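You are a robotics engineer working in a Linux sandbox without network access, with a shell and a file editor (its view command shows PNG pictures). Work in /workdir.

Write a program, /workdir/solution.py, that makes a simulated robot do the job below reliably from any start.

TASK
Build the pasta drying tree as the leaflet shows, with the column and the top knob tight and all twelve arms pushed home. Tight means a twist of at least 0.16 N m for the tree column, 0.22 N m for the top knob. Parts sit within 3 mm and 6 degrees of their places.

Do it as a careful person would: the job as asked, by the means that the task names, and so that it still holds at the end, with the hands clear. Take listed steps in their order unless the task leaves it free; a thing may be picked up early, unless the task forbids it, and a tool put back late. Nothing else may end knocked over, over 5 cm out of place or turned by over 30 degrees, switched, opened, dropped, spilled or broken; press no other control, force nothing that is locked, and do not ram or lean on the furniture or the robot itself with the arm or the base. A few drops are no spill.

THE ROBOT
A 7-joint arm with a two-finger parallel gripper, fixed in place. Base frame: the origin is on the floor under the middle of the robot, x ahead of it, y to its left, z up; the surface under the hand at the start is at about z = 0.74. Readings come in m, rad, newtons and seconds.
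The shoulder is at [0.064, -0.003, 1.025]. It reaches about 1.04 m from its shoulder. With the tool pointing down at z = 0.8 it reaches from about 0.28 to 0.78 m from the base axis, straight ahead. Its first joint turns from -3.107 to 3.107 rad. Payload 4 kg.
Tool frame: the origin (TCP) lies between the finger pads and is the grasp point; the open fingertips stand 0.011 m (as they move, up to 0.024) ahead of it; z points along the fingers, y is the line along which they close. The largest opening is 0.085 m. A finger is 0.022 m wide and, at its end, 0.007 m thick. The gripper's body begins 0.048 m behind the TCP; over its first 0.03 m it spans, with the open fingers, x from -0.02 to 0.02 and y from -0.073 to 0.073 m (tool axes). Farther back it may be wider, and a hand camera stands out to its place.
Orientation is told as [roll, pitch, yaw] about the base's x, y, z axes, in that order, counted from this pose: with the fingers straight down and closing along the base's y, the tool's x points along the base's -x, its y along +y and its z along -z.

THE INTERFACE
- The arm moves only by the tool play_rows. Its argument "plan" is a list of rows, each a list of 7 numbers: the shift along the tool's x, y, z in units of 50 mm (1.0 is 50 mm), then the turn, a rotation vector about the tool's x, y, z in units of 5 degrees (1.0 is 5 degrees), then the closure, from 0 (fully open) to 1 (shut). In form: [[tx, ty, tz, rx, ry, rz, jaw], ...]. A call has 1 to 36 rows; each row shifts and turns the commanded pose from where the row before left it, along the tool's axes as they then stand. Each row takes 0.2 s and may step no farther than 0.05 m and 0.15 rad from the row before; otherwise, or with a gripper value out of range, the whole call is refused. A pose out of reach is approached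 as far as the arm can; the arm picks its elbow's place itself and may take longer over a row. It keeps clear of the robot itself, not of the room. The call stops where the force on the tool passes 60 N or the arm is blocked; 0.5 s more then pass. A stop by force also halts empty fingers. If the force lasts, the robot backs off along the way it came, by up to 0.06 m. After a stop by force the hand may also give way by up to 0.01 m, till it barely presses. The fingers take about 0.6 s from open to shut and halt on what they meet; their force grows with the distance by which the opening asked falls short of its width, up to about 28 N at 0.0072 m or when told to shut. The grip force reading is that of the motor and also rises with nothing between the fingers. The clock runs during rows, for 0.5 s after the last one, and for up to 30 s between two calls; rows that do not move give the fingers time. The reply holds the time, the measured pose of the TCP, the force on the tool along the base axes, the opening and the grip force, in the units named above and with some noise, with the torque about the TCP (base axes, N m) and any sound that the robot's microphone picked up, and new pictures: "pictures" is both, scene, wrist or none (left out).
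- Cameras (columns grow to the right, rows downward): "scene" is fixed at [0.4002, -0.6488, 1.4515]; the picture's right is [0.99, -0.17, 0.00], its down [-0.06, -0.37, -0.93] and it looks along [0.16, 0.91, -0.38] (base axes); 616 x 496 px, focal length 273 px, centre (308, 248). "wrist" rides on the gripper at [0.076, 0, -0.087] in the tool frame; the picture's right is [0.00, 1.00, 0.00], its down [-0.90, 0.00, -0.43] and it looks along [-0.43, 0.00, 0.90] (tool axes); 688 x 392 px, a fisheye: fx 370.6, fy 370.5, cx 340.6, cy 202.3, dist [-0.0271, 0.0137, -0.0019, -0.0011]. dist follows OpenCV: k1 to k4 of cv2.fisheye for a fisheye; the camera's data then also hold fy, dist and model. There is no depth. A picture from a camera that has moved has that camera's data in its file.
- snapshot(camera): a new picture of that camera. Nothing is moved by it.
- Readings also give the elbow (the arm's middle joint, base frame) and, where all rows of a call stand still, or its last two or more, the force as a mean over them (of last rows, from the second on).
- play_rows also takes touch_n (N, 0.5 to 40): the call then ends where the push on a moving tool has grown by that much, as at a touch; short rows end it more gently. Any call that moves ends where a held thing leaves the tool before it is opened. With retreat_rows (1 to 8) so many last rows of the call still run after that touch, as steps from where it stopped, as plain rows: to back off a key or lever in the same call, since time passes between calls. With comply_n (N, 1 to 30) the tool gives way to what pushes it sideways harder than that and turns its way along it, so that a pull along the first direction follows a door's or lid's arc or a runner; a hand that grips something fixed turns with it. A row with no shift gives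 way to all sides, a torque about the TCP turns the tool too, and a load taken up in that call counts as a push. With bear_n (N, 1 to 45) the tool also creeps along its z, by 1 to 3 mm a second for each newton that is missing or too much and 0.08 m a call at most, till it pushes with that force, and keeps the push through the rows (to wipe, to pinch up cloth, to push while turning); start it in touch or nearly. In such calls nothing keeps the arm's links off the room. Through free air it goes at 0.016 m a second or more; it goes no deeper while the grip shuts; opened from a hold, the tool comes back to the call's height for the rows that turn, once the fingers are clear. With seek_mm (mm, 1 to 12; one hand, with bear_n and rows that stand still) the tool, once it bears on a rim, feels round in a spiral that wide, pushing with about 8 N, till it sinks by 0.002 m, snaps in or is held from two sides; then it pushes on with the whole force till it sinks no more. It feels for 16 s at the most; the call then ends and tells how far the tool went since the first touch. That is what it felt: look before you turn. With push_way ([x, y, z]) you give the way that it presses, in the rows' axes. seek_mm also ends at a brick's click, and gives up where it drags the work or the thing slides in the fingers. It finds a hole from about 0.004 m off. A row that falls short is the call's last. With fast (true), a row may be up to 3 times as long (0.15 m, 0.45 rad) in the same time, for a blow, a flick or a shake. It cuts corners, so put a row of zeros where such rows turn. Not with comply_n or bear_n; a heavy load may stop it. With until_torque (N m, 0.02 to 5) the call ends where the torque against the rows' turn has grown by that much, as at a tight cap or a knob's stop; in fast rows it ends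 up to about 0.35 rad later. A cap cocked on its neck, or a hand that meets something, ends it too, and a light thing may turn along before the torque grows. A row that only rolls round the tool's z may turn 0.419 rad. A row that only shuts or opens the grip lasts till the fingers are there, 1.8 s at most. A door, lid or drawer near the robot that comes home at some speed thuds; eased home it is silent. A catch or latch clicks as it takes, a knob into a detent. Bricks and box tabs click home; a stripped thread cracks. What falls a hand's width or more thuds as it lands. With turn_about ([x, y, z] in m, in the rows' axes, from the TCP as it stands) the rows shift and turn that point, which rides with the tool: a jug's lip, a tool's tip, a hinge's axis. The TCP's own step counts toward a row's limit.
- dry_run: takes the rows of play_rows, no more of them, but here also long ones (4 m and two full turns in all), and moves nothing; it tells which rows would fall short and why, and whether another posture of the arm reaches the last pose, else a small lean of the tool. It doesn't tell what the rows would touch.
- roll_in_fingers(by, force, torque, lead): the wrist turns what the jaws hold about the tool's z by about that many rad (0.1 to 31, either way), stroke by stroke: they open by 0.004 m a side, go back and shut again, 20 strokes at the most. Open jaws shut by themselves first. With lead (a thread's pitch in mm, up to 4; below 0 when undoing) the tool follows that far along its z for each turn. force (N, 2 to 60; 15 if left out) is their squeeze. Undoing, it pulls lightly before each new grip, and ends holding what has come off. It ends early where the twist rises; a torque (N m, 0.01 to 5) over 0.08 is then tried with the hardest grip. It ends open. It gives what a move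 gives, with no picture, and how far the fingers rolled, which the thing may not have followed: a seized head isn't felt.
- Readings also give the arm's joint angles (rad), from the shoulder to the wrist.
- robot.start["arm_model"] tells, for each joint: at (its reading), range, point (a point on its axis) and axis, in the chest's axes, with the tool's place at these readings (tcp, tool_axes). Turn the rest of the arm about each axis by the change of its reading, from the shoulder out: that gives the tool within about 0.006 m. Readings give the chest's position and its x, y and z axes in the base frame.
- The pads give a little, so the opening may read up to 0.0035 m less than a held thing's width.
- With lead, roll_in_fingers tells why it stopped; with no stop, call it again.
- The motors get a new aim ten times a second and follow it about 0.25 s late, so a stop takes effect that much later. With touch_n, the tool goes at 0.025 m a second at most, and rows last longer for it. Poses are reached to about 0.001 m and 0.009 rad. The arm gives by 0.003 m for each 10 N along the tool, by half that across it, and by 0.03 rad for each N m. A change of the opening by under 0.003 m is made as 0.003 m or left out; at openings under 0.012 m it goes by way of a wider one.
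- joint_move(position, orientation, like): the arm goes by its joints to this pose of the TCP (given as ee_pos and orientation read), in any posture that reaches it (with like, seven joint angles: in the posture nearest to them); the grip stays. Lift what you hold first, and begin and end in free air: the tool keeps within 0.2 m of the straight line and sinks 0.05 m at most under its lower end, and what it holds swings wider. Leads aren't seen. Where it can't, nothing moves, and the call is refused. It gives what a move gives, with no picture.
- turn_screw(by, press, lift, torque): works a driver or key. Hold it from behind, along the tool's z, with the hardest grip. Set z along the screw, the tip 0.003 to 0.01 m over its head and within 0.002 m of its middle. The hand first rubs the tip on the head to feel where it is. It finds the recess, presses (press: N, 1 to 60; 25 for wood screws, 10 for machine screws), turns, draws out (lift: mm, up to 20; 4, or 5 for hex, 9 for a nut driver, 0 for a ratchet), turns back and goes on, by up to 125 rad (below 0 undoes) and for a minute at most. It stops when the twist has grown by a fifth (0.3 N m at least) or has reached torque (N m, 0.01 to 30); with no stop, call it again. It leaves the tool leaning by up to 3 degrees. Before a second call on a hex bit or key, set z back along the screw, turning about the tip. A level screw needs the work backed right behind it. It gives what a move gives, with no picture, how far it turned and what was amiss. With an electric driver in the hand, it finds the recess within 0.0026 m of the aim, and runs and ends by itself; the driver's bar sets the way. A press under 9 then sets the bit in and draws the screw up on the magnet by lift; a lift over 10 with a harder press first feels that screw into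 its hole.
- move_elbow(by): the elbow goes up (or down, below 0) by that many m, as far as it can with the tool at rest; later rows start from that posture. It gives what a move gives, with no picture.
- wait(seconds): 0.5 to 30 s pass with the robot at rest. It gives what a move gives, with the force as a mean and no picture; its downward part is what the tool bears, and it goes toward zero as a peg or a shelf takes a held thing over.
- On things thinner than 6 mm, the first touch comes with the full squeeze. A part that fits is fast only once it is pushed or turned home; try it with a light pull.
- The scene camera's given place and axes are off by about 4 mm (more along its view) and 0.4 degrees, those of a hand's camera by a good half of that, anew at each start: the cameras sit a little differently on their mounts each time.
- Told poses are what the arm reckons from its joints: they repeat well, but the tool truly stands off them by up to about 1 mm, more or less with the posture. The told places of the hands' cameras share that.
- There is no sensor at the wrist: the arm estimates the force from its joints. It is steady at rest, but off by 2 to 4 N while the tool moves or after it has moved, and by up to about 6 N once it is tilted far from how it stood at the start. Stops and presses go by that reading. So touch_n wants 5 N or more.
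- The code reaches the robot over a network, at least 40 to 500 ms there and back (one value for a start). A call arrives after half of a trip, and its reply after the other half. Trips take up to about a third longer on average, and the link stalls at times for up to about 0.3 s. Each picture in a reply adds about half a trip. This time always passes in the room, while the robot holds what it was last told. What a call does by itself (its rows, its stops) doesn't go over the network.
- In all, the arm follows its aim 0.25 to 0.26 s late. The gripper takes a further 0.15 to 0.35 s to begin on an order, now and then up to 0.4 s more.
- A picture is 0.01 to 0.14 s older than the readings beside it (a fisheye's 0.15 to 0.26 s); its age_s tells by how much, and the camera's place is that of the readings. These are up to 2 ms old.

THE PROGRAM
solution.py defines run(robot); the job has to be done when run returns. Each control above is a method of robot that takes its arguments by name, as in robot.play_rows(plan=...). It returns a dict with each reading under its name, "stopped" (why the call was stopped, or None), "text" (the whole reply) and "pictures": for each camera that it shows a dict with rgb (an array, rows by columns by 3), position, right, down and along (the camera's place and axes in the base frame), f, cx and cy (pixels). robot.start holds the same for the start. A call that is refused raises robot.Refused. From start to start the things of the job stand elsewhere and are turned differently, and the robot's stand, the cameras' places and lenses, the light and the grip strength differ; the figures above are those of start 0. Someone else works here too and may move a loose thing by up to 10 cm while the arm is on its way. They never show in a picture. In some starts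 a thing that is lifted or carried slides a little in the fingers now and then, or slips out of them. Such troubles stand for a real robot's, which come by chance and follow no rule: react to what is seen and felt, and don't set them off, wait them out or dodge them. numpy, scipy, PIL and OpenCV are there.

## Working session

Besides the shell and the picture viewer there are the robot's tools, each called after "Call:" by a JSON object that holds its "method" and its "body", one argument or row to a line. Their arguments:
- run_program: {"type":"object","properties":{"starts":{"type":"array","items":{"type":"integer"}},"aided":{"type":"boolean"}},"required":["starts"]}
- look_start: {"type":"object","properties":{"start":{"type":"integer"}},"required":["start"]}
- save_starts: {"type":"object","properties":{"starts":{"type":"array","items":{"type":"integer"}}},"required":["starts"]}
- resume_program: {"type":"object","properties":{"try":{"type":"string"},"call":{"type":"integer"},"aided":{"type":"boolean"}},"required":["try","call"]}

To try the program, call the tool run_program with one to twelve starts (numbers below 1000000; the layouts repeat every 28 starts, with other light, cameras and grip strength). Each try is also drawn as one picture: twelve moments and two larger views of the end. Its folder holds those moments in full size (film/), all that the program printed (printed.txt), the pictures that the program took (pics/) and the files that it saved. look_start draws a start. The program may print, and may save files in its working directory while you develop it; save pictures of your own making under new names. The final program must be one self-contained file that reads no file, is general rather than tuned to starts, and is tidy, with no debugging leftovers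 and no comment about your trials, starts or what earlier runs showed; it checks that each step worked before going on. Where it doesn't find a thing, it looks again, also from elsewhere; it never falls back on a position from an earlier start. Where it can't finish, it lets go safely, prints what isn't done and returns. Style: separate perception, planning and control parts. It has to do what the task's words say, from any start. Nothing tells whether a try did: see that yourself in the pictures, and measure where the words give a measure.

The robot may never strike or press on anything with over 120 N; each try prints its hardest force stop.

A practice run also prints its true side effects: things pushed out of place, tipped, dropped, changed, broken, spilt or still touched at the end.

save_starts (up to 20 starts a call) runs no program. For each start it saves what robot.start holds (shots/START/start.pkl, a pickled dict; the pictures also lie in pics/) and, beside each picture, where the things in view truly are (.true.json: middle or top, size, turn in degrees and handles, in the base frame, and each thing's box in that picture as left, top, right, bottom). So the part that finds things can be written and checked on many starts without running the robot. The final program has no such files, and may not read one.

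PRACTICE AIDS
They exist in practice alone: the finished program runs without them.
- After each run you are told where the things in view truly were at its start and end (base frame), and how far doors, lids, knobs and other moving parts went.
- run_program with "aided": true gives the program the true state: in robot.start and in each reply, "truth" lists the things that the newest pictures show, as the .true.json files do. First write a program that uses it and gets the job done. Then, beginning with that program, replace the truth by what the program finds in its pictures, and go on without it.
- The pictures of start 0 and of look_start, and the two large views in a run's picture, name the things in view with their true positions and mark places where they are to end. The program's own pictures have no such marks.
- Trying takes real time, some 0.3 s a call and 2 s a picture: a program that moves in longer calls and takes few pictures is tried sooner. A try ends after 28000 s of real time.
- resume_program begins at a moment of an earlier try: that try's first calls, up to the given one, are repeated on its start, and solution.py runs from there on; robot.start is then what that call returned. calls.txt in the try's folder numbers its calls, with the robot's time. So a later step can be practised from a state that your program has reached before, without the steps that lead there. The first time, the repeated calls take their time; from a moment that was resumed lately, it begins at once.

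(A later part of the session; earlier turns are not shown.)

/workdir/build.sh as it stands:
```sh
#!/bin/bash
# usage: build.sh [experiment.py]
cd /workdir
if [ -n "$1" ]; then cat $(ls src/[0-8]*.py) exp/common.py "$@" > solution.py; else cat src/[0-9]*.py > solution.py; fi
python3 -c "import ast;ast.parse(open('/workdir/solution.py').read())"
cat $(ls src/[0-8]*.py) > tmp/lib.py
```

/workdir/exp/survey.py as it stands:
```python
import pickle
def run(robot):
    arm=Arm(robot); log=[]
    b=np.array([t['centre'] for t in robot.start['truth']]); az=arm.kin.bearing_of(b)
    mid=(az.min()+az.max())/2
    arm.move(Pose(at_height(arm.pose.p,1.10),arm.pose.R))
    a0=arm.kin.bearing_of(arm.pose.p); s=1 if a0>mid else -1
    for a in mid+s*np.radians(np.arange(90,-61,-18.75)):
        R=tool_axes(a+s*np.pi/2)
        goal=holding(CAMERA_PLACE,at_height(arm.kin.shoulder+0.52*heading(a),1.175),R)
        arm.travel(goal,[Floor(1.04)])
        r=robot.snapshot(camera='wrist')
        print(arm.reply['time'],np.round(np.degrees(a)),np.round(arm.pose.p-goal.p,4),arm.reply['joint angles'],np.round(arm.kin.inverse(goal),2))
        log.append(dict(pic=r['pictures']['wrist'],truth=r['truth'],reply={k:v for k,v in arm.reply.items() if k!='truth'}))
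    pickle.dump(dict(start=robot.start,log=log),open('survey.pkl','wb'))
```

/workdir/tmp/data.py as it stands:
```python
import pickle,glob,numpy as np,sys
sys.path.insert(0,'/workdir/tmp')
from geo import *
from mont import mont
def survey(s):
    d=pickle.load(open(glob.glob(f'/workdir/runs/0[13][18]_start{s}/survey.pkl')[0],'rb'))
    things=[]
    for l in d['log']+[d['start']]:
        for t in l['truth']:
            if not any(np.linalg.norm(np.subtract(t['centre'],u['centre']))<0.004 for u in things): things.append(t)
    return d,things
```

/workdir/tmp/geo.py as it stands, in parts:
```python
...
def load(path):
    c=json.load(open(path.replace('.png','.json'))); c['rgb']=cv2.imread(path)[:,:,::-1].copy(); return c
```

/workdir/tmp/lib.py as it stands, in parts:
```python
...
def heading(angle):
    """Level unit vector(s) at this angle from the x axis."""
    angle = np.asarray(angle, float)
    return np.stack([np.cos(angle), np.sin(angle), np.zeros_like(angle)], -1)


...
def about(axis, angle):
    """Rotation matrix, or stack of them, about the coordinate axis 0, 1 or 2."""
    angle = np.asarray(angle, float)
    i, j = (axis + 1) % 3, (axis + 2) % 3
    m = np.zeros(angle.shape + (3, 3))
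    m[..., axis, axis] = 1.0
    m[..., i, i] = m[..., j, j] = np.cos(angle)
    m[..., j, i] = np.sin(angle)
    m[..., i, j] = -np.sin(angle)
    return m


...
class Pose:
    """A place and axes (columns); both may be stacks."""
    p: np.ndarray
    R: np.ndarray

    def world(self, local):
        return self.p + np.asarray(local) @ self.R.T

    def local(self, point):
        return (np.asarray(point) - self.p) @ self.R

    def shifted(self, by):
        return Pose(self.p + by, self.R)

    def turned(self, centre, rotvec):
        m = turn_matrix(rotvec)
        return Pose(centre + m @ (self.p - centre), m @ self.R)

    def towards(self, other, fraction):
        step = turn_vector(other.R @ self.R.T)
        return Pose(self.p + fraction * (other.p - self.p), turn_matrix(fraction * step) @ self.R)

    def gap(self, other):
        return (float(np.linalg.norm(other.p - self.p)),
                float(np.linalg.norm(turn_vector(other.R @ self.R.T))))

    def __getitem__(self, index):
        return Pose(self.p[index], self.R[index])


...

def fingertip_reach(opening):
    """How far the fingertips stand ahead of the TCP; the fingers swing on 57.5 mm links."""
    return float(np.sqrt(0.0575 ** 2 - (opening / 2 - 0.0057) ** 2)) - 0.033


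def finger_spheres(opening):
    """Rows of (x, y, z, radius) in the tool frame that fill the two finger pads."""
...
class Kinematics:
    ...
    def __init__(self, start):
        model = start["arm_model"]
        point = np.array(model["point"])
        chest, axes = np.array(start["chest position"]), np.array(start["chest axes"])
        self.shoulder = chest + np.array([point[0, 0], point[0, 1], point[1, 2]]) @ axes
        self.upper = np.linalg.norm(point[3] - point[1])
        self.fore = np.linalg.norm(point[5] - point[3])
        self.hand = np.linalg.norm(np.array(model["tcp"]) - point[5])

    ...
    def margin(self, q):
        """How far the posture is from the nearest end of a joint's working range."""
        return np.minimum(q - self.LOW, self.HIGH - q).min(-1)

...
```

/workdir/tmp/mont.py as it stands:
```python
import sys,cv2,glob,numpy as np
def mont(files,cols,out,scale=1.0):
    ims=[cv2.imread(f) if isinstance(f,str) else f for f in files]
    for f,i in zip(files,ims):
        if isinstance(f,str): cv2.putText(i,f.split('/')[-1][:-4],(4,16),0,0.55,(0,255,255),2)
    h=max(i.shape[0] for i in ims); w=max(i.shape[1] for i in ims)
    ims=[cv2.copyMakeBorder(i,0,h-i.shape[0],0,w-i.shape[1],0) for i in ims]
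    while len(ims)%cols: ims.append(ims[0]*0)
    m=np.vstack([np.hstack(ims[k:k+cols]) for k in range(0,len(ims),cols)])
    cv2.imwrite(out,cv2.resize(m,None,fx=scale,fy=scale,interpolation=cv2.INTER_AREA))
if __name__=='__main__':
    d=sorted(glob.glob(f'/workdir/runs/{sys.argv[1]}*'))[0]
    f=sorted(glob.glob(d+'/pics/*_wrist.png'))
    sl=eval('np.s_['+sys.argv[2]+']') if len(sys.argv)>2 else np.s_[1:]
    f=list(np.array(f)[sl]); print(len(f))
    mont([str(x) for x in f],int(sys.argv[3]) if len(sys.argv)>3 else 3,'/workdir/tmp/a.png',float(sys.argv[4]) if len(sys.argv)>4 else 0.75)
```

View /workdir/tmp/a.png

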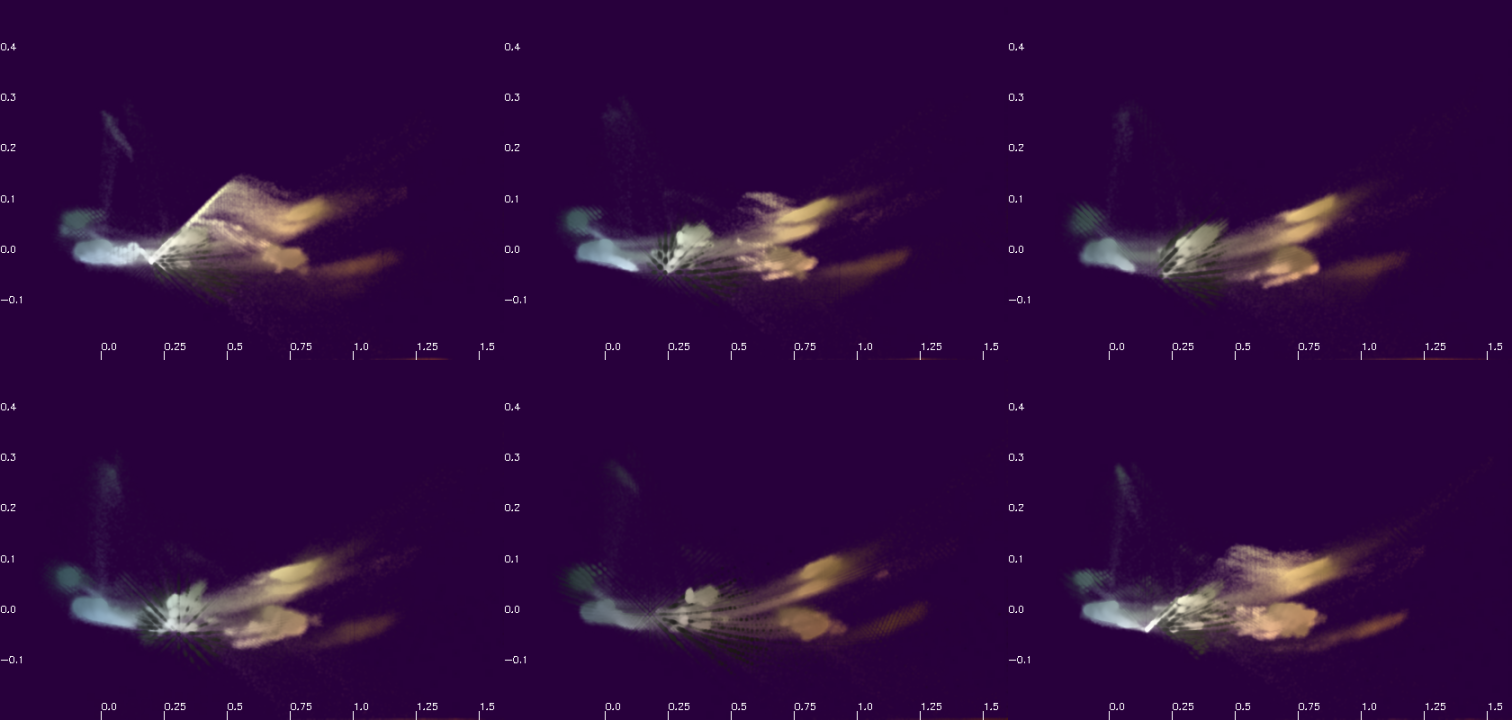

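```bash
cd /workdir && python3 - <<'EOF'
import sys; sys.path.insert(0,'/workdir/tmp')
from data import *
ims=[]
for s,ks in ((1,(2,3,5,6)),(11,(3,6))):
    d,th=survey(s)
    ims+=[d['log'][k]['pic']['rgb'][...,::-1].copy() for k in ks]
mont(ims,2,'tmp/a.png',1.0)
EOF
```

```text
(no output)
```

View /workdir/tmp/a.png

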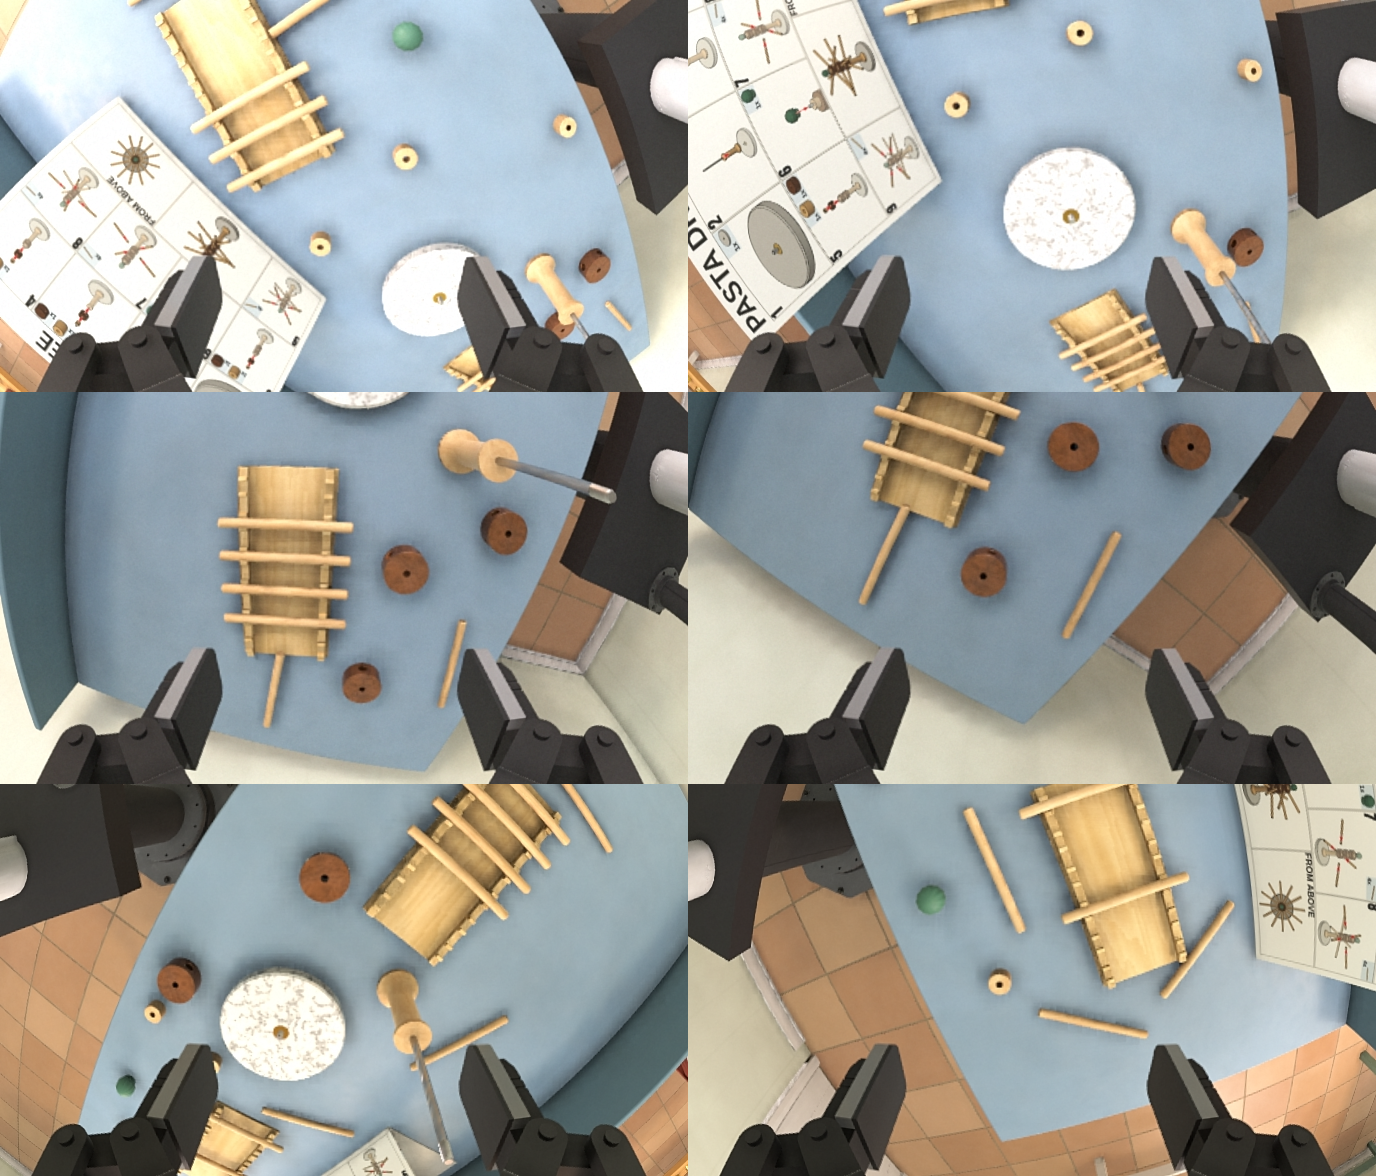

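```bash
cd /workdir && for r in 012 015 017 020 024 025 029 030; do echo $r $(ls runs/${r}_start0/pics | grep wrist.png | tr '\n' ' '); done; python3 - <<'EOF'
import sys; sys.path.insert(0,'/workdir/tmp')
from data import *
import glob
f=[]
for r,ks in (('015',(0,1)),('020',(-3,-2)),('024',(-1,-6)),('025',(-1,)),('029',(-2,-1))):
    g=sorted(glob.glob(f'runs/{r}_start0/pics/*_wrist.png')); f+=[g[k] for k in ks]
print(f)
mont(f,3,'tmp/a.png',0.75)
EOF
```

```text
012 036_wrist.png 042_wrist.png 044_wrist.png 047_wrist.png 049_wrist.png 051_wrist.png 053_wrist.png
015 075_wrist.png 077_wrist.png 080_wrist.png 084_wrist.png 087_wrist.png 090_wrist.png 093_wrist.png 096_wrist.png 099_wrist.png 102_wrist.png 106_wrist.png 109_wrist.png 112_wrist.png 115_wrist.png 118_wrist.png 121_wrist.png
017 105_wrist.png 107_wrist.png 109_wrist.png 111_wrist.png 114_wrist.png 117_wrist.png 119_wrist.png
020 099_wrist.png 106_wrist.png 108_wrist.png 124_wrist.png 126_wrist.png 133_wrist.png 135_wrist.png 141_wrist.png 143_wrist.png 150_wrist.png 152_wrist.png 158_wrist.png 160_wrist.png 167_wrist.png 169_wrist.png 185_wrist.png 187_wrist.png 193_wrist.png
024 198_wrist.png 201_wrist.png 206_wrist.png 208_wrist.png 214_wrist.png 217_wrist.png 222_wrist.png 224_wrist.png 226_wrist.png 228_wrist.png
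025 229_wrist.png 231_wrist.png 233_wrist.png 236_wrist.png 239_wrist.png 248_wrist.png
029 289_wrist.png
030 336_wrist.pngTraceback (most recent call last):
  File "<stdin>", line 6, in <module>
IndexError: list index out of range
```

View /workdir/tmp/a.png

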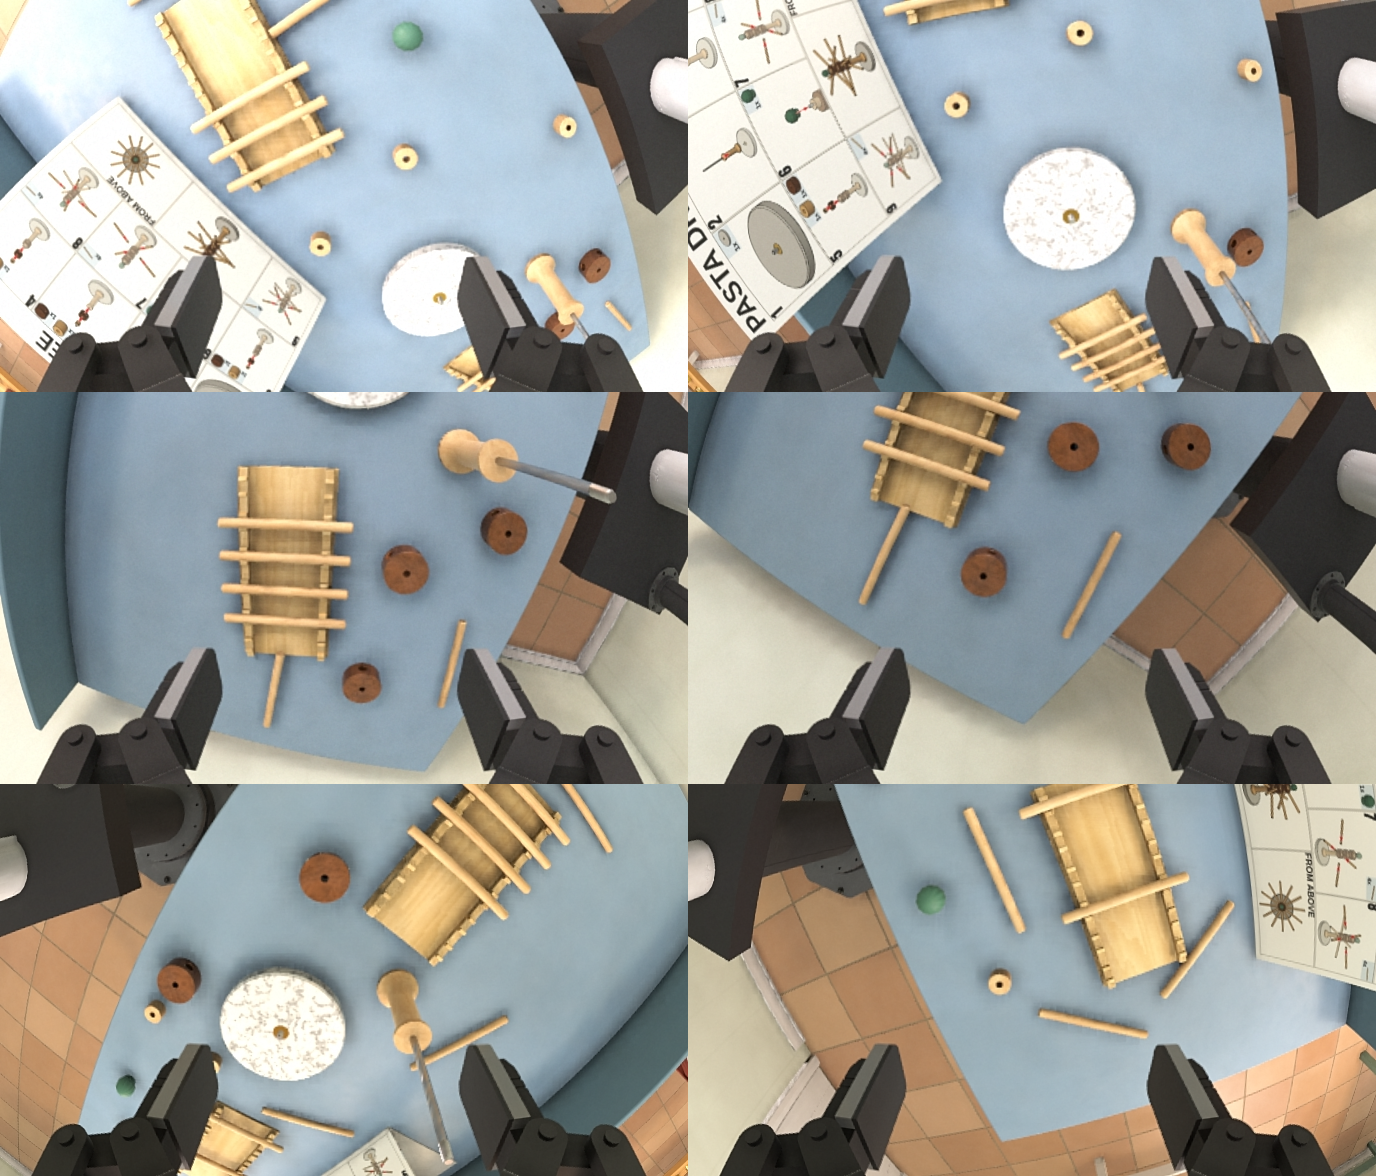

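```bash
cd /workdir && python3 - <<'EOF'
import sys; sys.path.insert(0,'/workdir/tmp')
from data import *
f=[f'runs/{r}_start0/pics/{k}_wrist.png' for r,k in (('012','036'),('015','075'),('020','106'),('020','124'),('020','133'),('024','226'),('025','231'),('029','289'),('020','187'))]
mont(f,3,'tmp/a.png',0.72)
EOF
```

```text
(no output)
```

View /workdir/tmp/a.png

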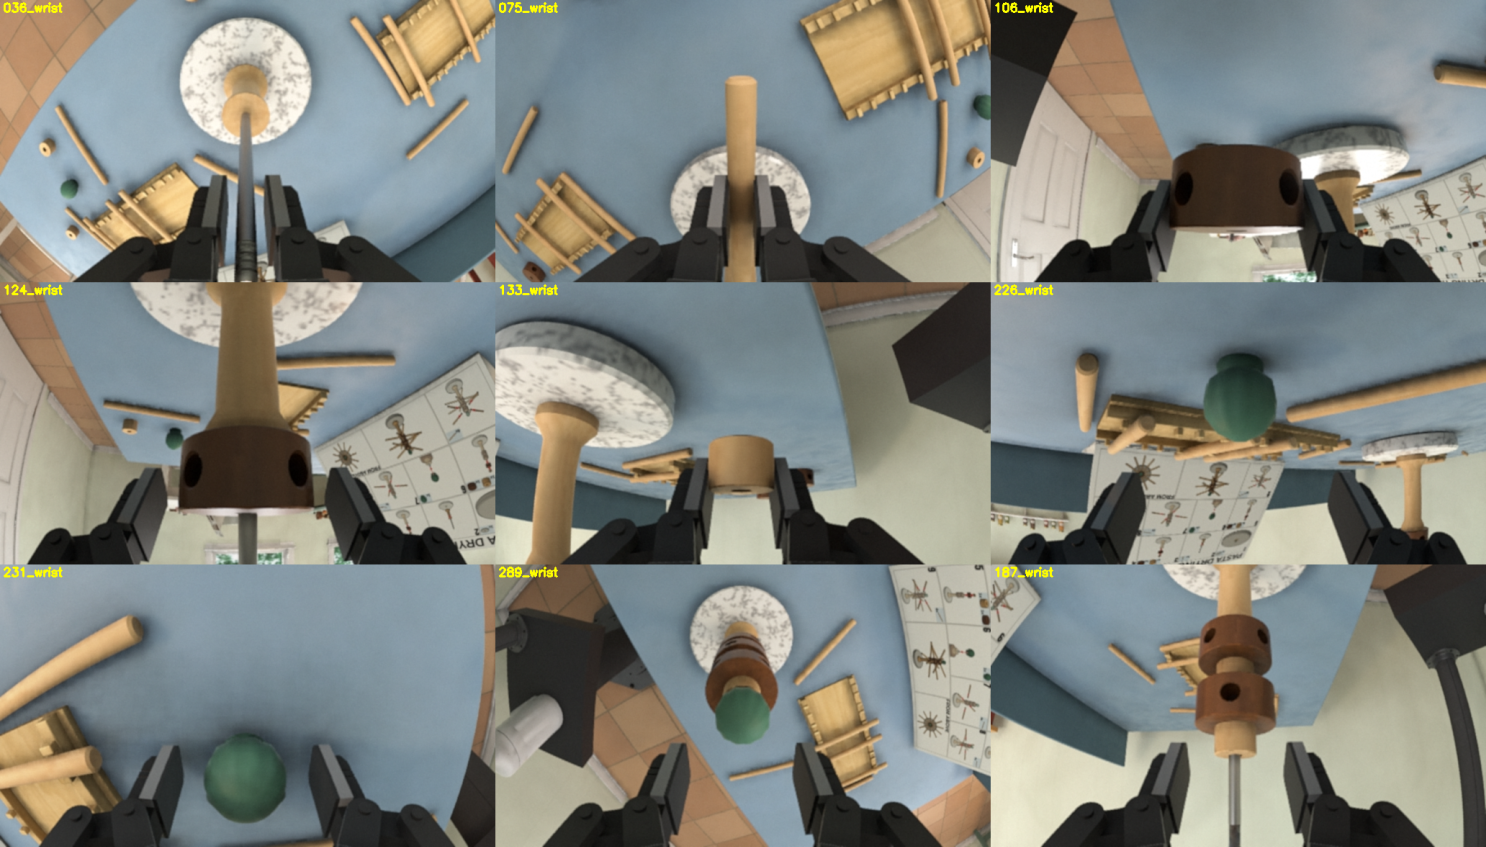

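```bash
cd /workdir && cat > src/00_head.py <<'EOF'
"""Builds the pasta drying tree of the leaflet.

Order of the leaflet: column on the marble base; three times a hub and a spacer, each hub
turned 30 degrees further anticlockwise; the top knob; four arms per hub, from the bottom up.

Parts of this file: dimensions, geometry, perception, planning, control, the job.
All lengths are in metres, angles in radians, and places in the robot's base frame.
"""
import itertools
from dataclasses import dataclass, field, replace

import cv2
import numpy as np
from scipy import ndimage
from scipy.spatial.transform import Rotation

# ======================================================================================
# Dimensions
# ======================================================================================


@dataclass(frozen=True)
class Kind:
    """A kind of part. All are round about their own z axis, which starts at their foot."""
    name: str
    colour: str
    profile: tuple          # (height, radius) along the outline of the coloured portion
    blocks: tuple           # (from, to, radius) of the cylinders that enclose the whole part
    grip_width: float = 0.0
    reversible: bool = False

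    @property
    def length(self):
        return self.blocks[-1][1]

    @property
    def radius(self):
        return max(block[2] for block in self.blocks)


BASE = Kind("base", "white", ((0.0225, 0.085), (0.024, 0.0835)), ((0, 0.024, 0.085), (0.024, 0.038, 0.005)))
COLUMN = Kind("column", "wood",
              ((0, 0.0225), (0.005, 0.0225), (0.015, 0.015), (0.108, 0.015), (0.116, 0.019), (0.12, 0.019)),
              ((0, 0.012, 0.0225), (0.012, 0.11, 0.015), (0.11, 0.12, 0.019), (0.12, 0.28, 0.004)), 0.030)
HUB = Kind("hub", "brown", ((0, 0.028), (0.028, 0.028)), ((0, 0.028, 0.028),), 0.056, True)
SPACER = Kind("spacer", "wood", ((0, 0.014), (0.02, 0.014)), ((0, 0.02, 0.014),), 0.028, True)
KNOB = Kind("knob", "green",
            ((0, 0.012), (0.008, 0.012), (0.012, 0.0154), (0.018, 0.0175), (0.024, 0.0175), (0.030, 0.0154),
             (0.035, 0.011), (0.039, 0.003)), ((0, 0.039, 0.018),), 0.034)
ARM = Kind("arm", "wood", ((0, 0.0045), (0.0015, 0.006), (0.1585, 0.006), (0.16, 0.0045)),
           ((0, 0.16, 0.006),), 0.012, True)

TABLE_Z = 0.74
BASE_HEIGHT, STUD_HEIGHT, SHOULDER_HEIGHT = 0.024, 0.014, 0.12
HOLE_RADIUS, HOLE_BOTTOM = 0.0066, 0.010
RACK_LENGTH, RACK_WIDTH, RACK_HEIGHT = 0.26, 0.12, 0.022
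LEAFLET_WIDTH, LEAFLET_HEIGHT, LEAFLET_LEAN = 0.39, 0.30, 0.33

MAX_OPENING = 0.0853
CAMERA_PLACE = np.array([0.076, 0.0, -0.087])

UP = np.array([0.0, 0.0, 1.0])
TOOL_DOWN = np.diag([-1.0, 1.0, -1.0])


class Trouble(Exception):
    """A step did not work; the message says what was seen or felt."""


EOF
cat > src/10_geometry.py <<'EOF'
# ======================================================================================
# Geometry
# ======================================================================================

def unit(v):
    v = np.asarray(v, float)
    return v / np.maximum(np.linalg.norm(v, axis=-1, keepdims=True), 1e-12)


def dot(a, b):
    return np.sum(a * b, axis=-1)


def ramp(x, low, high):
    """0 up to low and 1 from high on; high may be the smaller one."""
    return np.clip((x - low) / (high - low), 0, 1)


def wrap(angle, period=2 * np.pi):
    return (np.asarray(angle) + period / 2) % period - period / 2


def heading(angle):
    """Level unit vector(s) at this angle from the x axis."""
    angle = np.asarray(angle, float)
    return np.stack([np.cos(angle), np.sin(angle), np.zeros_like(angle)], -1)


def bearing(v):
    return np.arctan2(v[..., 1], v[..., 0])


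def at_height(point, z):
    return np.array([point[0], point[1], z], float)


def level_distance(a, b):
    return np.hypot(a[..., 0] - b[..., 0], a[..., 1] - b[..., 1])


def about(axis, angle):
    """Rotation matrix, or stack of them, about the coordinate axis 0, 1 or 2."""
    angle = np.asarray(angle, float)
    i, j = (axis + 1) % 3, (axis + 2) % 3
    m = np.zeros(angle.shape + (3, 3))
    m[..., axis, axis] = 1.0
    m[..., i, i] = m[..., j, j] = np.cos(angle)
    m[..., j, i] = np.sin(angle)
    m[..., i, j] = -np.sin(angle)
    return m


def turn_matrix(rotvec):
    return Rotation.from_rotvec(rotvec).as_matrix()


def turn_vector(matrix):
    return Rotation.from_matrix(matrix).as_rotvec()


def axes_along(direction):
    """Axes whose z is this direction and whose y is level."""
    return about(2, bearing(direction)) @ about(1, np.arccos(np.clip(unit(direction)[2], -1, 1)))


def tool_axes(camera_side, lean=0.0):
    """Axes of the downward tool with the hand camera towards the bearing camera_side.

    A positive lean moves the wrist to the camera's side.
    """
    return about(2, camera_side) @ about(1, lean) @ about(0, np.pi)


@dataclass
class Pose:
    """A place and axes (columns); both may be stacks."""
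    p: np.ndarray
    R: np.ndarray

    def __matmul__(self, other):
        return Pose(self.p + (self.R @ other.p[..., None])[..., 0], self.R @ other.R)

    def __getitem__(self, index):
        return Pose(self.p[index], self.R[index])

    def inverse(self):
        back = np.swapaxes(self.R, -1, -2)
        return Pose(-(back @ self.p[..., None])[..., 0], back)

    @property
    def axis(self):
        return self.R[..., 2]

    def world(self, local):
        return self.p + np.asarray(local) @ self.R.T

    def local(self, point):
        return (np.asarray(point) - self.p) @ self.R

    def shifted(self, by):
        return Pose(self.p + by, self.R)

    def advanced(self, distance):
        """Shifted along its own z."""
        return self.shifted(distance * self.axis)

    def turned(self, centre, rotvec):
        m = turn_matrix(rotvec)
        return Pose(centre + m @ (self.p - centre), m @ self.R)

    def towards(self, other, fraction):
        step = turn_vector(other.R @ self.R.T)
        return Pose(self.p + fraction * (other.p - self.p), turn_matrix(fraction * step) @ self.R)

    def gap(self, other):
        return (float(np.linalg.norm(other.p - self.p)),
                float(np.linalg.norm(turn_vector(other.R @ self.R.T))))


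def upright(place, yaw=0.0):
    return Pose(np.asarray(place, float), about(2, yaw))


def spin(angle):
    """The pure turn(s) about z."""
    return Pose(np.zeros(np.shape(angle) + (3,)), about(2, angle))


def stack(poses):
    return Pose(np.array([s.p for s in poses]), np.array([s.R for s in poses]))


def holding(local, point, R):
    """The pose with axes R that brings its point local to point."""
    return Pose(np.asarray(point) - R @ np.asarray(local), R)


def cylinder_distance(local, low, high, radius):
    radial = np.hypot(local[..., 0], local[..., 1]) - radius
    axial = np.abs(local[..., 2] - (low + high) / 2) - (high - low) / 2
    return np.hypot(np.maximum(radial, 0), np.maximum(axial, 0)) + np.minimum(np.maximum(radial, axial), 0)


@dataclass(eq=False)
class Part:
    """A part with the pose of its foot; support is the share of its outline that was seen."""
    kind: Kind
    pose: Pose
    support: float = 0.0

    @property
    def middle(self):
        return self.pose.advanced(self.kind.length / 2).p

    @property
    def standing(self):
        return self.pose.axis[2] > 0.9

    def reversed(self):
        return self.pose @ Pose(self.kind.length * UP, about(0, np.pi))

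    def distance(self, pts):
        local = self.pose.local(pts)
        return np.min([cylinder_distance(local, *block) for block in self.kind.blocks], axis=0)


@dataclass(eq=False)
class Box:
    pose: Pose
    half: np.ndarray

    def distance(self, pts):
        d = np.abs(self.pose.local(pts)) - self.half
        return np.linalg.norm(np.maximum(d, 0), axis=-1) + np.minimum(d.max(-1), 0)

    def covers(self, pts, margin=0.0):
        """Whether the points lie over or under this upright box, widened by the margin."""
        return np.all(np.abs(self.pose.local(pts)[..., :2]) < self.half[:2] + margin, axis=-1)


@dataclass(eq=False)
class Wall:
    """Everything behind a plane."""
    point: np.ndarray
    normal: np.ndarray

    def distance(self, pts):
        return (pts - self.point) @ self.normal


def fingertip_reach(opening):
    """How far the fingertips stand ahead of the TCP; the fingers swing on 57.5 mm links."""
    return float(np.sqrt(0.0575 ** 2 - (opening / 2 - 0.0057) ** 2)) - 0.033


EOF
cat > src/20_views.py <<'EOF'
# ======================================================================================
# Perception: pictures and colours
# ======================================================================================

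def tints(rgb):
    """Yellowness and redness as logarithms of channel ratios, and the brightness."""
    logs = np.log(rgb + 4.0)
    return logs[..., 1] - logs[..., 2], logs[..., 0] - logs[..., 1], rgb.mean(-1)


class HandCamera:
    """What holds for all pictures of the hand camera: its mounting error and its colour cast."""

    def __init__(self):
        self.mount = upright(np.zeros(3))
        self.table_tint = None

    def learn_tint(self, pictures):
        """Takes the colour of the table, the bluest large thing in view, as the reference."""
        pixels = np.vstack([cv2.blur(p["rgb"], (3, 3))[::3, ::3].reshape(-1, 3) for p in pictures])
        yellow, red, light = tints(pixels[pixels.max(1) < 250].astype(np.float32))
        warmth = np.where(light > 85, yellow + red, np.nan)
        table = warmth < np.nanpercentile(warmth, 12) + 0.09
        self.table_tint = float(np.median(yellow[table])), float(np.median(red[table]))


class View:
    """A picture of the hand camera, with the maps of its colours."""

    def __init__(self, camera, picture, opening):
        self.camera, self.picture = camera, picture
        self.told = Pose(np.array(picture["position"], float),
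                         np.array([picture[name] for name in ("right", "down", "along")], float).T)
        self.focal = picture["f"]
        self.rgb = cv2.GaussianBlur(picture["rgb"].astype(np.float32), (0, 0), 0.6)
        self.maps = self.classify()
        self.maps["usable"] = self.beside_fingers(opening)

    @property
    def pose(self):
        return self.told @ self.camera.mount

    def classify(self):
        yellow, red, light = tints(self.rgb)
        yellow, red = yellow - self.camera.table_tint[0], red - self.camera.table_tint[1]
        warm, green = yellow + red, (yellow - red) / 2
        wood = ramp(yellow, 0.2, 0.3) * ramp(red, 0.52, 0.46) * ramp(red, 0.0, 0.08) * ramp(light, 40, 60)
        return {
            "table": ramp(warm, 0.17, 0.11) * ramp(green, 0.055, 0.035) * ramp(light, 50, 70),
            "white": ramp(warm, 0.10, 0.16) * ramp(yellow, 0.30, 0.22) * ramp(light, 120, 160),
            "wood": wood,
            "lit wood": wood * light,
            "brown": ramp(red, 0.38, 0.48) * ramp(yellow, 0.18, 0.28) * ramp(light, 190, 160),
            "green": ramp(red, -0.05, -0.13) * ramp(yellow, 0.08, 0.16),
            "light": light,
            "look": np.dstack([yellow, red, 0.35 * np.log(light + 20)]),
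        }

    def beside_fingers(self, opening):
        """1 for the pixels that the fingers and their links do not hide."""
        mask = np.ones(self.rgb.shape[:2], np.float32)
        tip, inner = fingertip_reach(opening), opening / 2
        axes = about(1, -0.445) @ about(2, np.pi / 2)
        camera = Pose(CAMERA_PLACE, axes) @ self.camera.mount
        pad = (0.0135, (inner - 0.003, inner + 0.011), (tip - 0.04, tip + 0.003))
        back = (0.0135, (inner - 0.003, inner + 0.018), (tip - 0.045, tip - 0.014))
        link = (0.021, (inner - 0.004, inner + 0.036), (tip - 0.062, tip - 0.033))
        for side, (depth, across, along) in itertools.product((-1, 1), (pad, back, link)):
            corners = itertools.product(np.linspace(-depth, depth, 3), side * np.linspace(*across, 3), along)
            hull = cv2.convexHull(np.round(self.pixels(camera.local(np.array(list(corners))))).astype(np.int32))
            cv2.fillConvexPoly(mask, hull, 0.0)
        mask[[0, -1]] = mask[:, [0, -1]] = 0
        return mask

    def pixels(self, local):
        """Where points in the camera's axes show in the fisheye picture."""
        p = self.picture
        off = np.maximum(np.hypot(local[..., 0], local[..., 1]), 1e-9)
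        angle = np.minimum(np.arctan2(off, local[..., 2]), 1.4)
        scale = angle * np.polyval([*p["dist"][::-1], 1.0], angle ** 2) / off
        return np.stack([p["cx"] + p["f"] * scale * local[..., 0], p["cy"] + p["fy"] * scale * local[..., 1]], -1)

    def project(self, pts):
        return self.pixels(self.pose.local(pts)).astype(np.float32)

    def read(self, name, pixels):
        """A map's values at a two-dimensional array of pixels; 0 outside the picture."""
        return cv2.remap(self.maps[name], pixels, None, cv2.INTER_LINEAR)

    def shows(self, pts):
        return self.read("usable", self.project(np.reshape(pts, (1, -1, 3))))[0] > 0.99


# ======================================================================================
# Perception: fitting the outlines of parts
# ======================================================================================

def silhouette(kind, eye):
    """Points on the outline of a part seen from eye, and the outward directions; in its frame."""
    profile = np.array([(kind.profile[0][0], 0), *kind.profile, (kind.profile[-1][0], 0)])
    steps = np.diff(profile, axis=0)
    faces = unit(np.c_[steps[:, 0], -steps[:, 1]])
    round_ = heading(np.linspace(0, 2 * np.pi, max(28, int(kind.radius / 0.0007)), endpoint=False))
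    points, outward = [], []
    for (height, radius), before, after in zip(profile[1:-1], faces, faces[1:]):
        rim = radius * round_ + height * UP
        one, two = (face[0] * round_ + face[1] * UP for face in (before, after))
        across = unit(np.cross(np.cross(UP, round_), eye - rim))
        on_edge = dot(one, eye - rim) * dot(two, eye - rim) < 0
        points.append(rim[on_edge])
        outward.append((across * np.sign(dot(across, one + two))[:, None])[on_edge])
    for start, step, (out, up) in zip(profile[1:-2], steps[1:-1], faces[1:-1]):
        count = int(np.hypot(*step) / max(0.002, kind.length / 70))
        height, radius = (start + np.outer((np.arange(count) + 0.5) / max(count, 1), step)).T
        cosine = (radius - up / out * (eye[2] - height)) / max(np.hypot(eye[0], eye[1]), 1e-6)
        real = np.abs(cosine) < 1
        for side in (-1, 1):
            radial = heading(bearing(eye) + side * np.arccos(cosine[real]))
            points.append(radius[real, None] * radial + height[real, None] * UP)
            outward.append(out * radial + up * UP)
    points, outward = np.vstack(points), np.vstack(outward)
    free = ~ray_meets(kind, eye, points + 0.0007 * outward)
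    return points[free], outward[free]


def ray_meets(kind, eye, through):
    """Whether the rays from eye through these points meet the part; in its frame."""
    heights, radii = np.array(kind.profile).T
    ray = through - eye
    nearest = -(ray[:, :2] @ eye[:2]) / np.maximum(dot(ray[:, :2], ray[:, :2]), 1e-12)
    rise = np.where(np.abs(ray[:, 2:]) < 1e-9, 1e-9, ray[:, 2:])
    probes = eye + np.c_[nearest, (heights - eye[2]) / rise][..., None] * ray[:, None]
    within = np.abs(probes[..., 2] - (heights[0] + heights[-1]) / 2) <= np.ptp(heights) / 2 + 1e-6
    return np.any(within & (np.hypot(probes[..., 0], probes[..., 1]) < np.interp(probes[..., 2], heights, radii)), 1)


@dataclass
class Edges:
    """Outline points of a part in one view, and how many pixels further out an edge was found."""
    view: View
    points: np.ndarray
    outward: np.ndarray
    offset: np.ndarray
    strength: np.ndarray

    @property
    def pixel_size(self):
        return np.linalg.norm(self.points - self.view.pose.p, axis=1) / self.view.focal


def find_edges(part, view, window):
    """Looks for the part's edge within window of where its outline should be; None if out of view."""
    eye = view.pose.p
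    points, outward = silhouette(part.kind, part.pose.local(eye))
    points, outward = part.pose.world(points), outward @ part.pose.R.T
    shown = view.shows(points) if len(points) else []
    if np.sum(shown) < 8:
        return None
    points, outward = points[shown], outward[shown]
    size = np.linalg.norm(points - eye, axis=1) / view.focal
    reach = max(2.5, window / np.median(size))
    steps = np.arange(-np.ceil(reach) - 3, np.ceil(reach) + 3.1, 0.5)
    pixels = view.project(points[:, None] + steps[:, None] * (size[:, None] * outward)[:, None])
    look, own, usable = (view.read(name, pixels) for name in ("look", part.kind.colour, "usable"))
    change = np.linalg.norm(look[:, 7:-3] - look[:, 3:-7], axis=-1)
    inside = np.maximum(own[:, :-10], own[:, 2:-8])
    response = change * inside * (1 - 0.5 * own[:, 10:]) * (usable[:, :-10] * usable[:, 10:] > 0.99)
    steps = steps[5:-5]
    best = np.clip(np.argmax(response * np.exp(-0.6 * (steps / reach) ** 2), 1), 1, len(steps) - 2)
    rows, near = np.arange(len(points))[:, None], np.clip(best[:, None] + np.arange(-3, 4), 0, len(steps) - 1)
    peak = change[rows, near]
    peak = np.maximum(peak - 0.6 * peak.max(1, keepdims=True), 1e-9)
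    offset = dot(peak, steps[near]) / peak.sum(1)
    return Edges(view, points, outward, offset, ramp(response[rows[:, 0], best], 0.015, 0.06))


def freedom(shifts=(), turns=()):
    """The ways in which a fit may move a thing: columns of (shift, turn), each one deviation long."""
    return np.array([[*s, 0, 0, 0] for s in shifts] + [[0, 0, 0, *t] for t in turns], float).reshape(-1, 6).T


def sliding(deviation):
    return freedom(deviation * np.eye(3)[:2])


def floating(part, shift, tilt):
    return freedom(np.diag(np.broadcast_to(shift, 3)), np.broadcast_to(tilt, 2)[:, None] * part.pose.R.T[:2])


class OutlineFit:
    """Moves parts, and on request the camera's mount, until their outlines lie on edges."""

    MOUNT_FREEDOM = freedom(0.003 * np.eye(3), 0.005 * np.eye(3))
    EDGE_NOISE, INDEPENDENT_POINTS = 0.5, 12

    def __init__(self, parts, freedoms, views, calibrate=False):
        self.parts, self.views, self.camera = parts, views, views[0].camera
        self.freedoms = list(freedoms) + [self.MOUNT_FREEDOM if calibrate else freedom()]
        ends = np.cumsum([0] + [f.shape[1] for f in self.freedoms])
        self.slots = [slice(a, b) for a, b in zip(ends, ends[1:])]
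        self.moved = np.zeros(ends[-1] + len(parts))
        self.swell = ends[-1]

    def run(self, window):
        for scale in (1, 0.7, 0.4, 0.2, 0, 0):
            found = [(i, edges) for i, part in enumerate(self.parts) for view in self.views
                     if (edges := find_edges(part, view, scale * window)) is not None]
            if not found:
                break
            self.apply(self.solve(found, scale * window))
        for part in self.parts:
            part.support = self.support(part)

    def support(self, part):
        found = [edges for view in self.views if (edges := find_edges(part, view, 0)) is not None]
        if not found:
            return 0.0
        near = [e.strength * ramp(np.abs(e.offset) - 0.0004 / e.pixel_size, 1.6, 0.9) for e in found]
        return float(np.mean(np.concatenate(near)))

    def solve(self, found, window):
        """The robust least-squares step, in deviations, towards the edges."""
        rows, offsets, weights, spreads = [], [], [], []
        for i, edges in found:
            eye, count = edges.view.pose, len(edges.points)
            slope = edges.outward / edges.pixel_size[:, None]
            row = np.zeros((count, len(self.moved)))
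            row[:, self.slots[i]] = np.c_[slope, np.cross(edges.points - self.parts[i].middle, slope)] @ self.freedoms[i]
            row[:, self.slots[-1]] = -np.c_[slope @ eye.R, np.cross(edges.points - eye.p, slope) @ eye.R] @ self.freedoms[-1]
            row[:, self.swell + i] = self.EDGE_NOISE
            rows.append(row)
            offsets.append(edges.offset - self.EDGE_NOISE * self.moved[self.swell + i])
            weights.append(edges.strength * min(1, self.INDEPENDENT_POINTS / count) / self.EDGE_NOISE ** 2)
            spreads.append(np.maximum(0.8, 0.4 * window / edges.pixel_size))
        rows, offsets, weights, spreads = map(np.concatenate, (rows, offsets, weights, spreads))
        step = np.zeros(len(self.moved))
        for slack in (3, 2, 1, 1, 1):
            weighted = rows.T * (weights / (1 + ((offsets - rows @ step) / (slack * spreads)) ** 2) ** 2)
            step = np.linalg.solve(weighted @ rows + np.eye(len(step)), weighted @ offsets - self.moved)
        return step

    def apply(self, step):
        self.moved += step
        twists = [f @ step[slot] for f, slot in zip(self.freedoms, self.slots)]
        for part, twist in zip(self.parts, twists):
            part.pose = part.pose.turned(part.middle, twist[3:]).shifted(twist[:3])
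        self.camera.mount = self.camera.mount @ Pose(twists[-1][:3], turn_matrix(twists[-1][3:]))


def fitted(part, ways, views, window):
    """A copy of the part, fitted to the views."""
    part = replace(part)
    OutlineFit([part], [ways], views).run(window)
    return part


def hole_yaw(hub, views):
    """The turn about the hub's axis that brings its x onto a side hole, and the holes' contrast."""
    angles = np.radians(np.arange(360.0))
    around = np.linspace(0, 2 * np.pi, 16, endpoint=False)
    total, weight = np.zeros(360), np.zeros(360)
    for view in views:
        rings = []
        for radius in (0.75 * HOLE_RADIUS, 1.4 * HOLE_RADIUS):
            side = HUB.radius * heading(angles[:, None] + radius * np.cos(around) / HUB.radius)
            pixels = view.project(hub.pose.world(side + (HUB.length / 2 + radius * np.sin(around))[:, None] * UP))
            rings.append((np.log(view.read("light", pixels) + 6).mean(1), view.read("usable", pixels).min(1)))
        facing = dot(heading(angles), unit(hub.pose.local(view.pose.p) - HUB.radius * heading(angles)))
        seen = ramp(facing, 0.15, 0.6) * (rings[0][1] * rings[1][1] > 0.99)
        total += seen * (rings[1][0] - rings[0][0])
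        weight += seen
    contrast = total.reshape(4, 90).sum(0) / (weight.reshape(4, 90).sum(0) + 0.2)
    peak = np.maximum(contrast - 0.6 * contrast.max(), 0)
    return float(np.angle(peak @ np.exp(4j * angles[:90])) / 4), float(contrast.max())


EOF
python3 - <<'EOF'
import re
s=open('/workdir/src/40_planning.py').read()
s=s.replace('''def fingertip_reach(opening):
    """How far the fingertips stand ahead of the TCP; the fingers swing on 57.5 mm links."""
    return float(np.sqrt(0.0575 ** 2 - (opening / 2 - 0.0057) ** 2)) - 0.033


''','')
open('/workdir/src/40_planning.py','w').write(s)
EOF
cat > tmp/dbg.py <<'EOF'
import sys; sys.path.insert(0,'/workdir/tmp')
import data, geo
from mont import mont
from lib import *
import lib
np.set_printoptions(precision=4,suppress=True,linewidth=200)
def canvas(v,k=2): return cv2.resize(v.picture['rgb'][...,::-1],None,fx=k,fy=k,interpolation=cv2.INTER_CUBIC)
def dots(im,v,pts,col,k=2,r=1):
    for u in v.project(np.reshape(pts,(-1,3))): cv2.circle(im,(int((u[0]+.5)*k*16-8),int((u[1]+.5)*k*16-8)),r*16//2,col,-1,cv2.LINE_AA,4)
def draw(im,v,part,k=2,edges=True):
    e=find_edges(part,v,0)
    if e is None: return
    dots(im,v,e.points,(0,0,255),k,2)
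    if edges: dots(im,v,(e.points+(e.offset*e.pixel_size)[:,None]*e.outward)[e.strength>.5],(0,255,0),k,2)
def crop(im,v,p,w,h,k=2):
    u=(v.project(np.reshape(p,(1,3)))[0]*k).astype(int); im=cv2.copyMakeBorder(im,h,h,w,w,0)
    return im[max(0,u[1]+h//2):u[1]+h//2+h,max(0,u[0]+w//2):u[0]+w//2+w].copy()
def svs(s):
    d,th=data.survey(s); cam=HandCamera(); cam.learn_tint([l['pic'] for l in d['log']])
    return [View(cam,l['pic'],0.085) for l in d['log']],th,d
EOF
./build.sh exp/survey.py; python3 - <<'EOF'
import sys; sys.path.insert(0,'/workdir/tmp')
from dbg import *
vs,th,d=svs(0); cam=vs[0].camera; print(cam.table_tint)
ims=[]
for (r,k),w in zip((('012','036'),('015','075'),('020','106'),('020','124'),('020','133'),('024','226')),(0.03,0.012,0.056,0.075,0.028,0.085)):
    v=View(cam,geo.load(f'/workdir/runs/{r}_start0/pics/{k}_wrist.png'),w)
    im=v.picture['rgb'][...,::-1].copy(); im[...,2][v.maps['usable']<.5]=150
    m=v.maps; c=sum(m[n][...,None]*np.array(col) for n,col in dict(table=(255,0,0),white=(255,255,255),wood=(0,220,255),brown=(0,0,200),green=(0,255,0)).items())
    ims+=[im,np.clip(c,0,255).astype(np.uint8)]
mont(ims,4,'/workdir/tmp/a.png',0.55)
EOF
```

```text
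(-0.06648969650268555, -0.13626480102539062)
```

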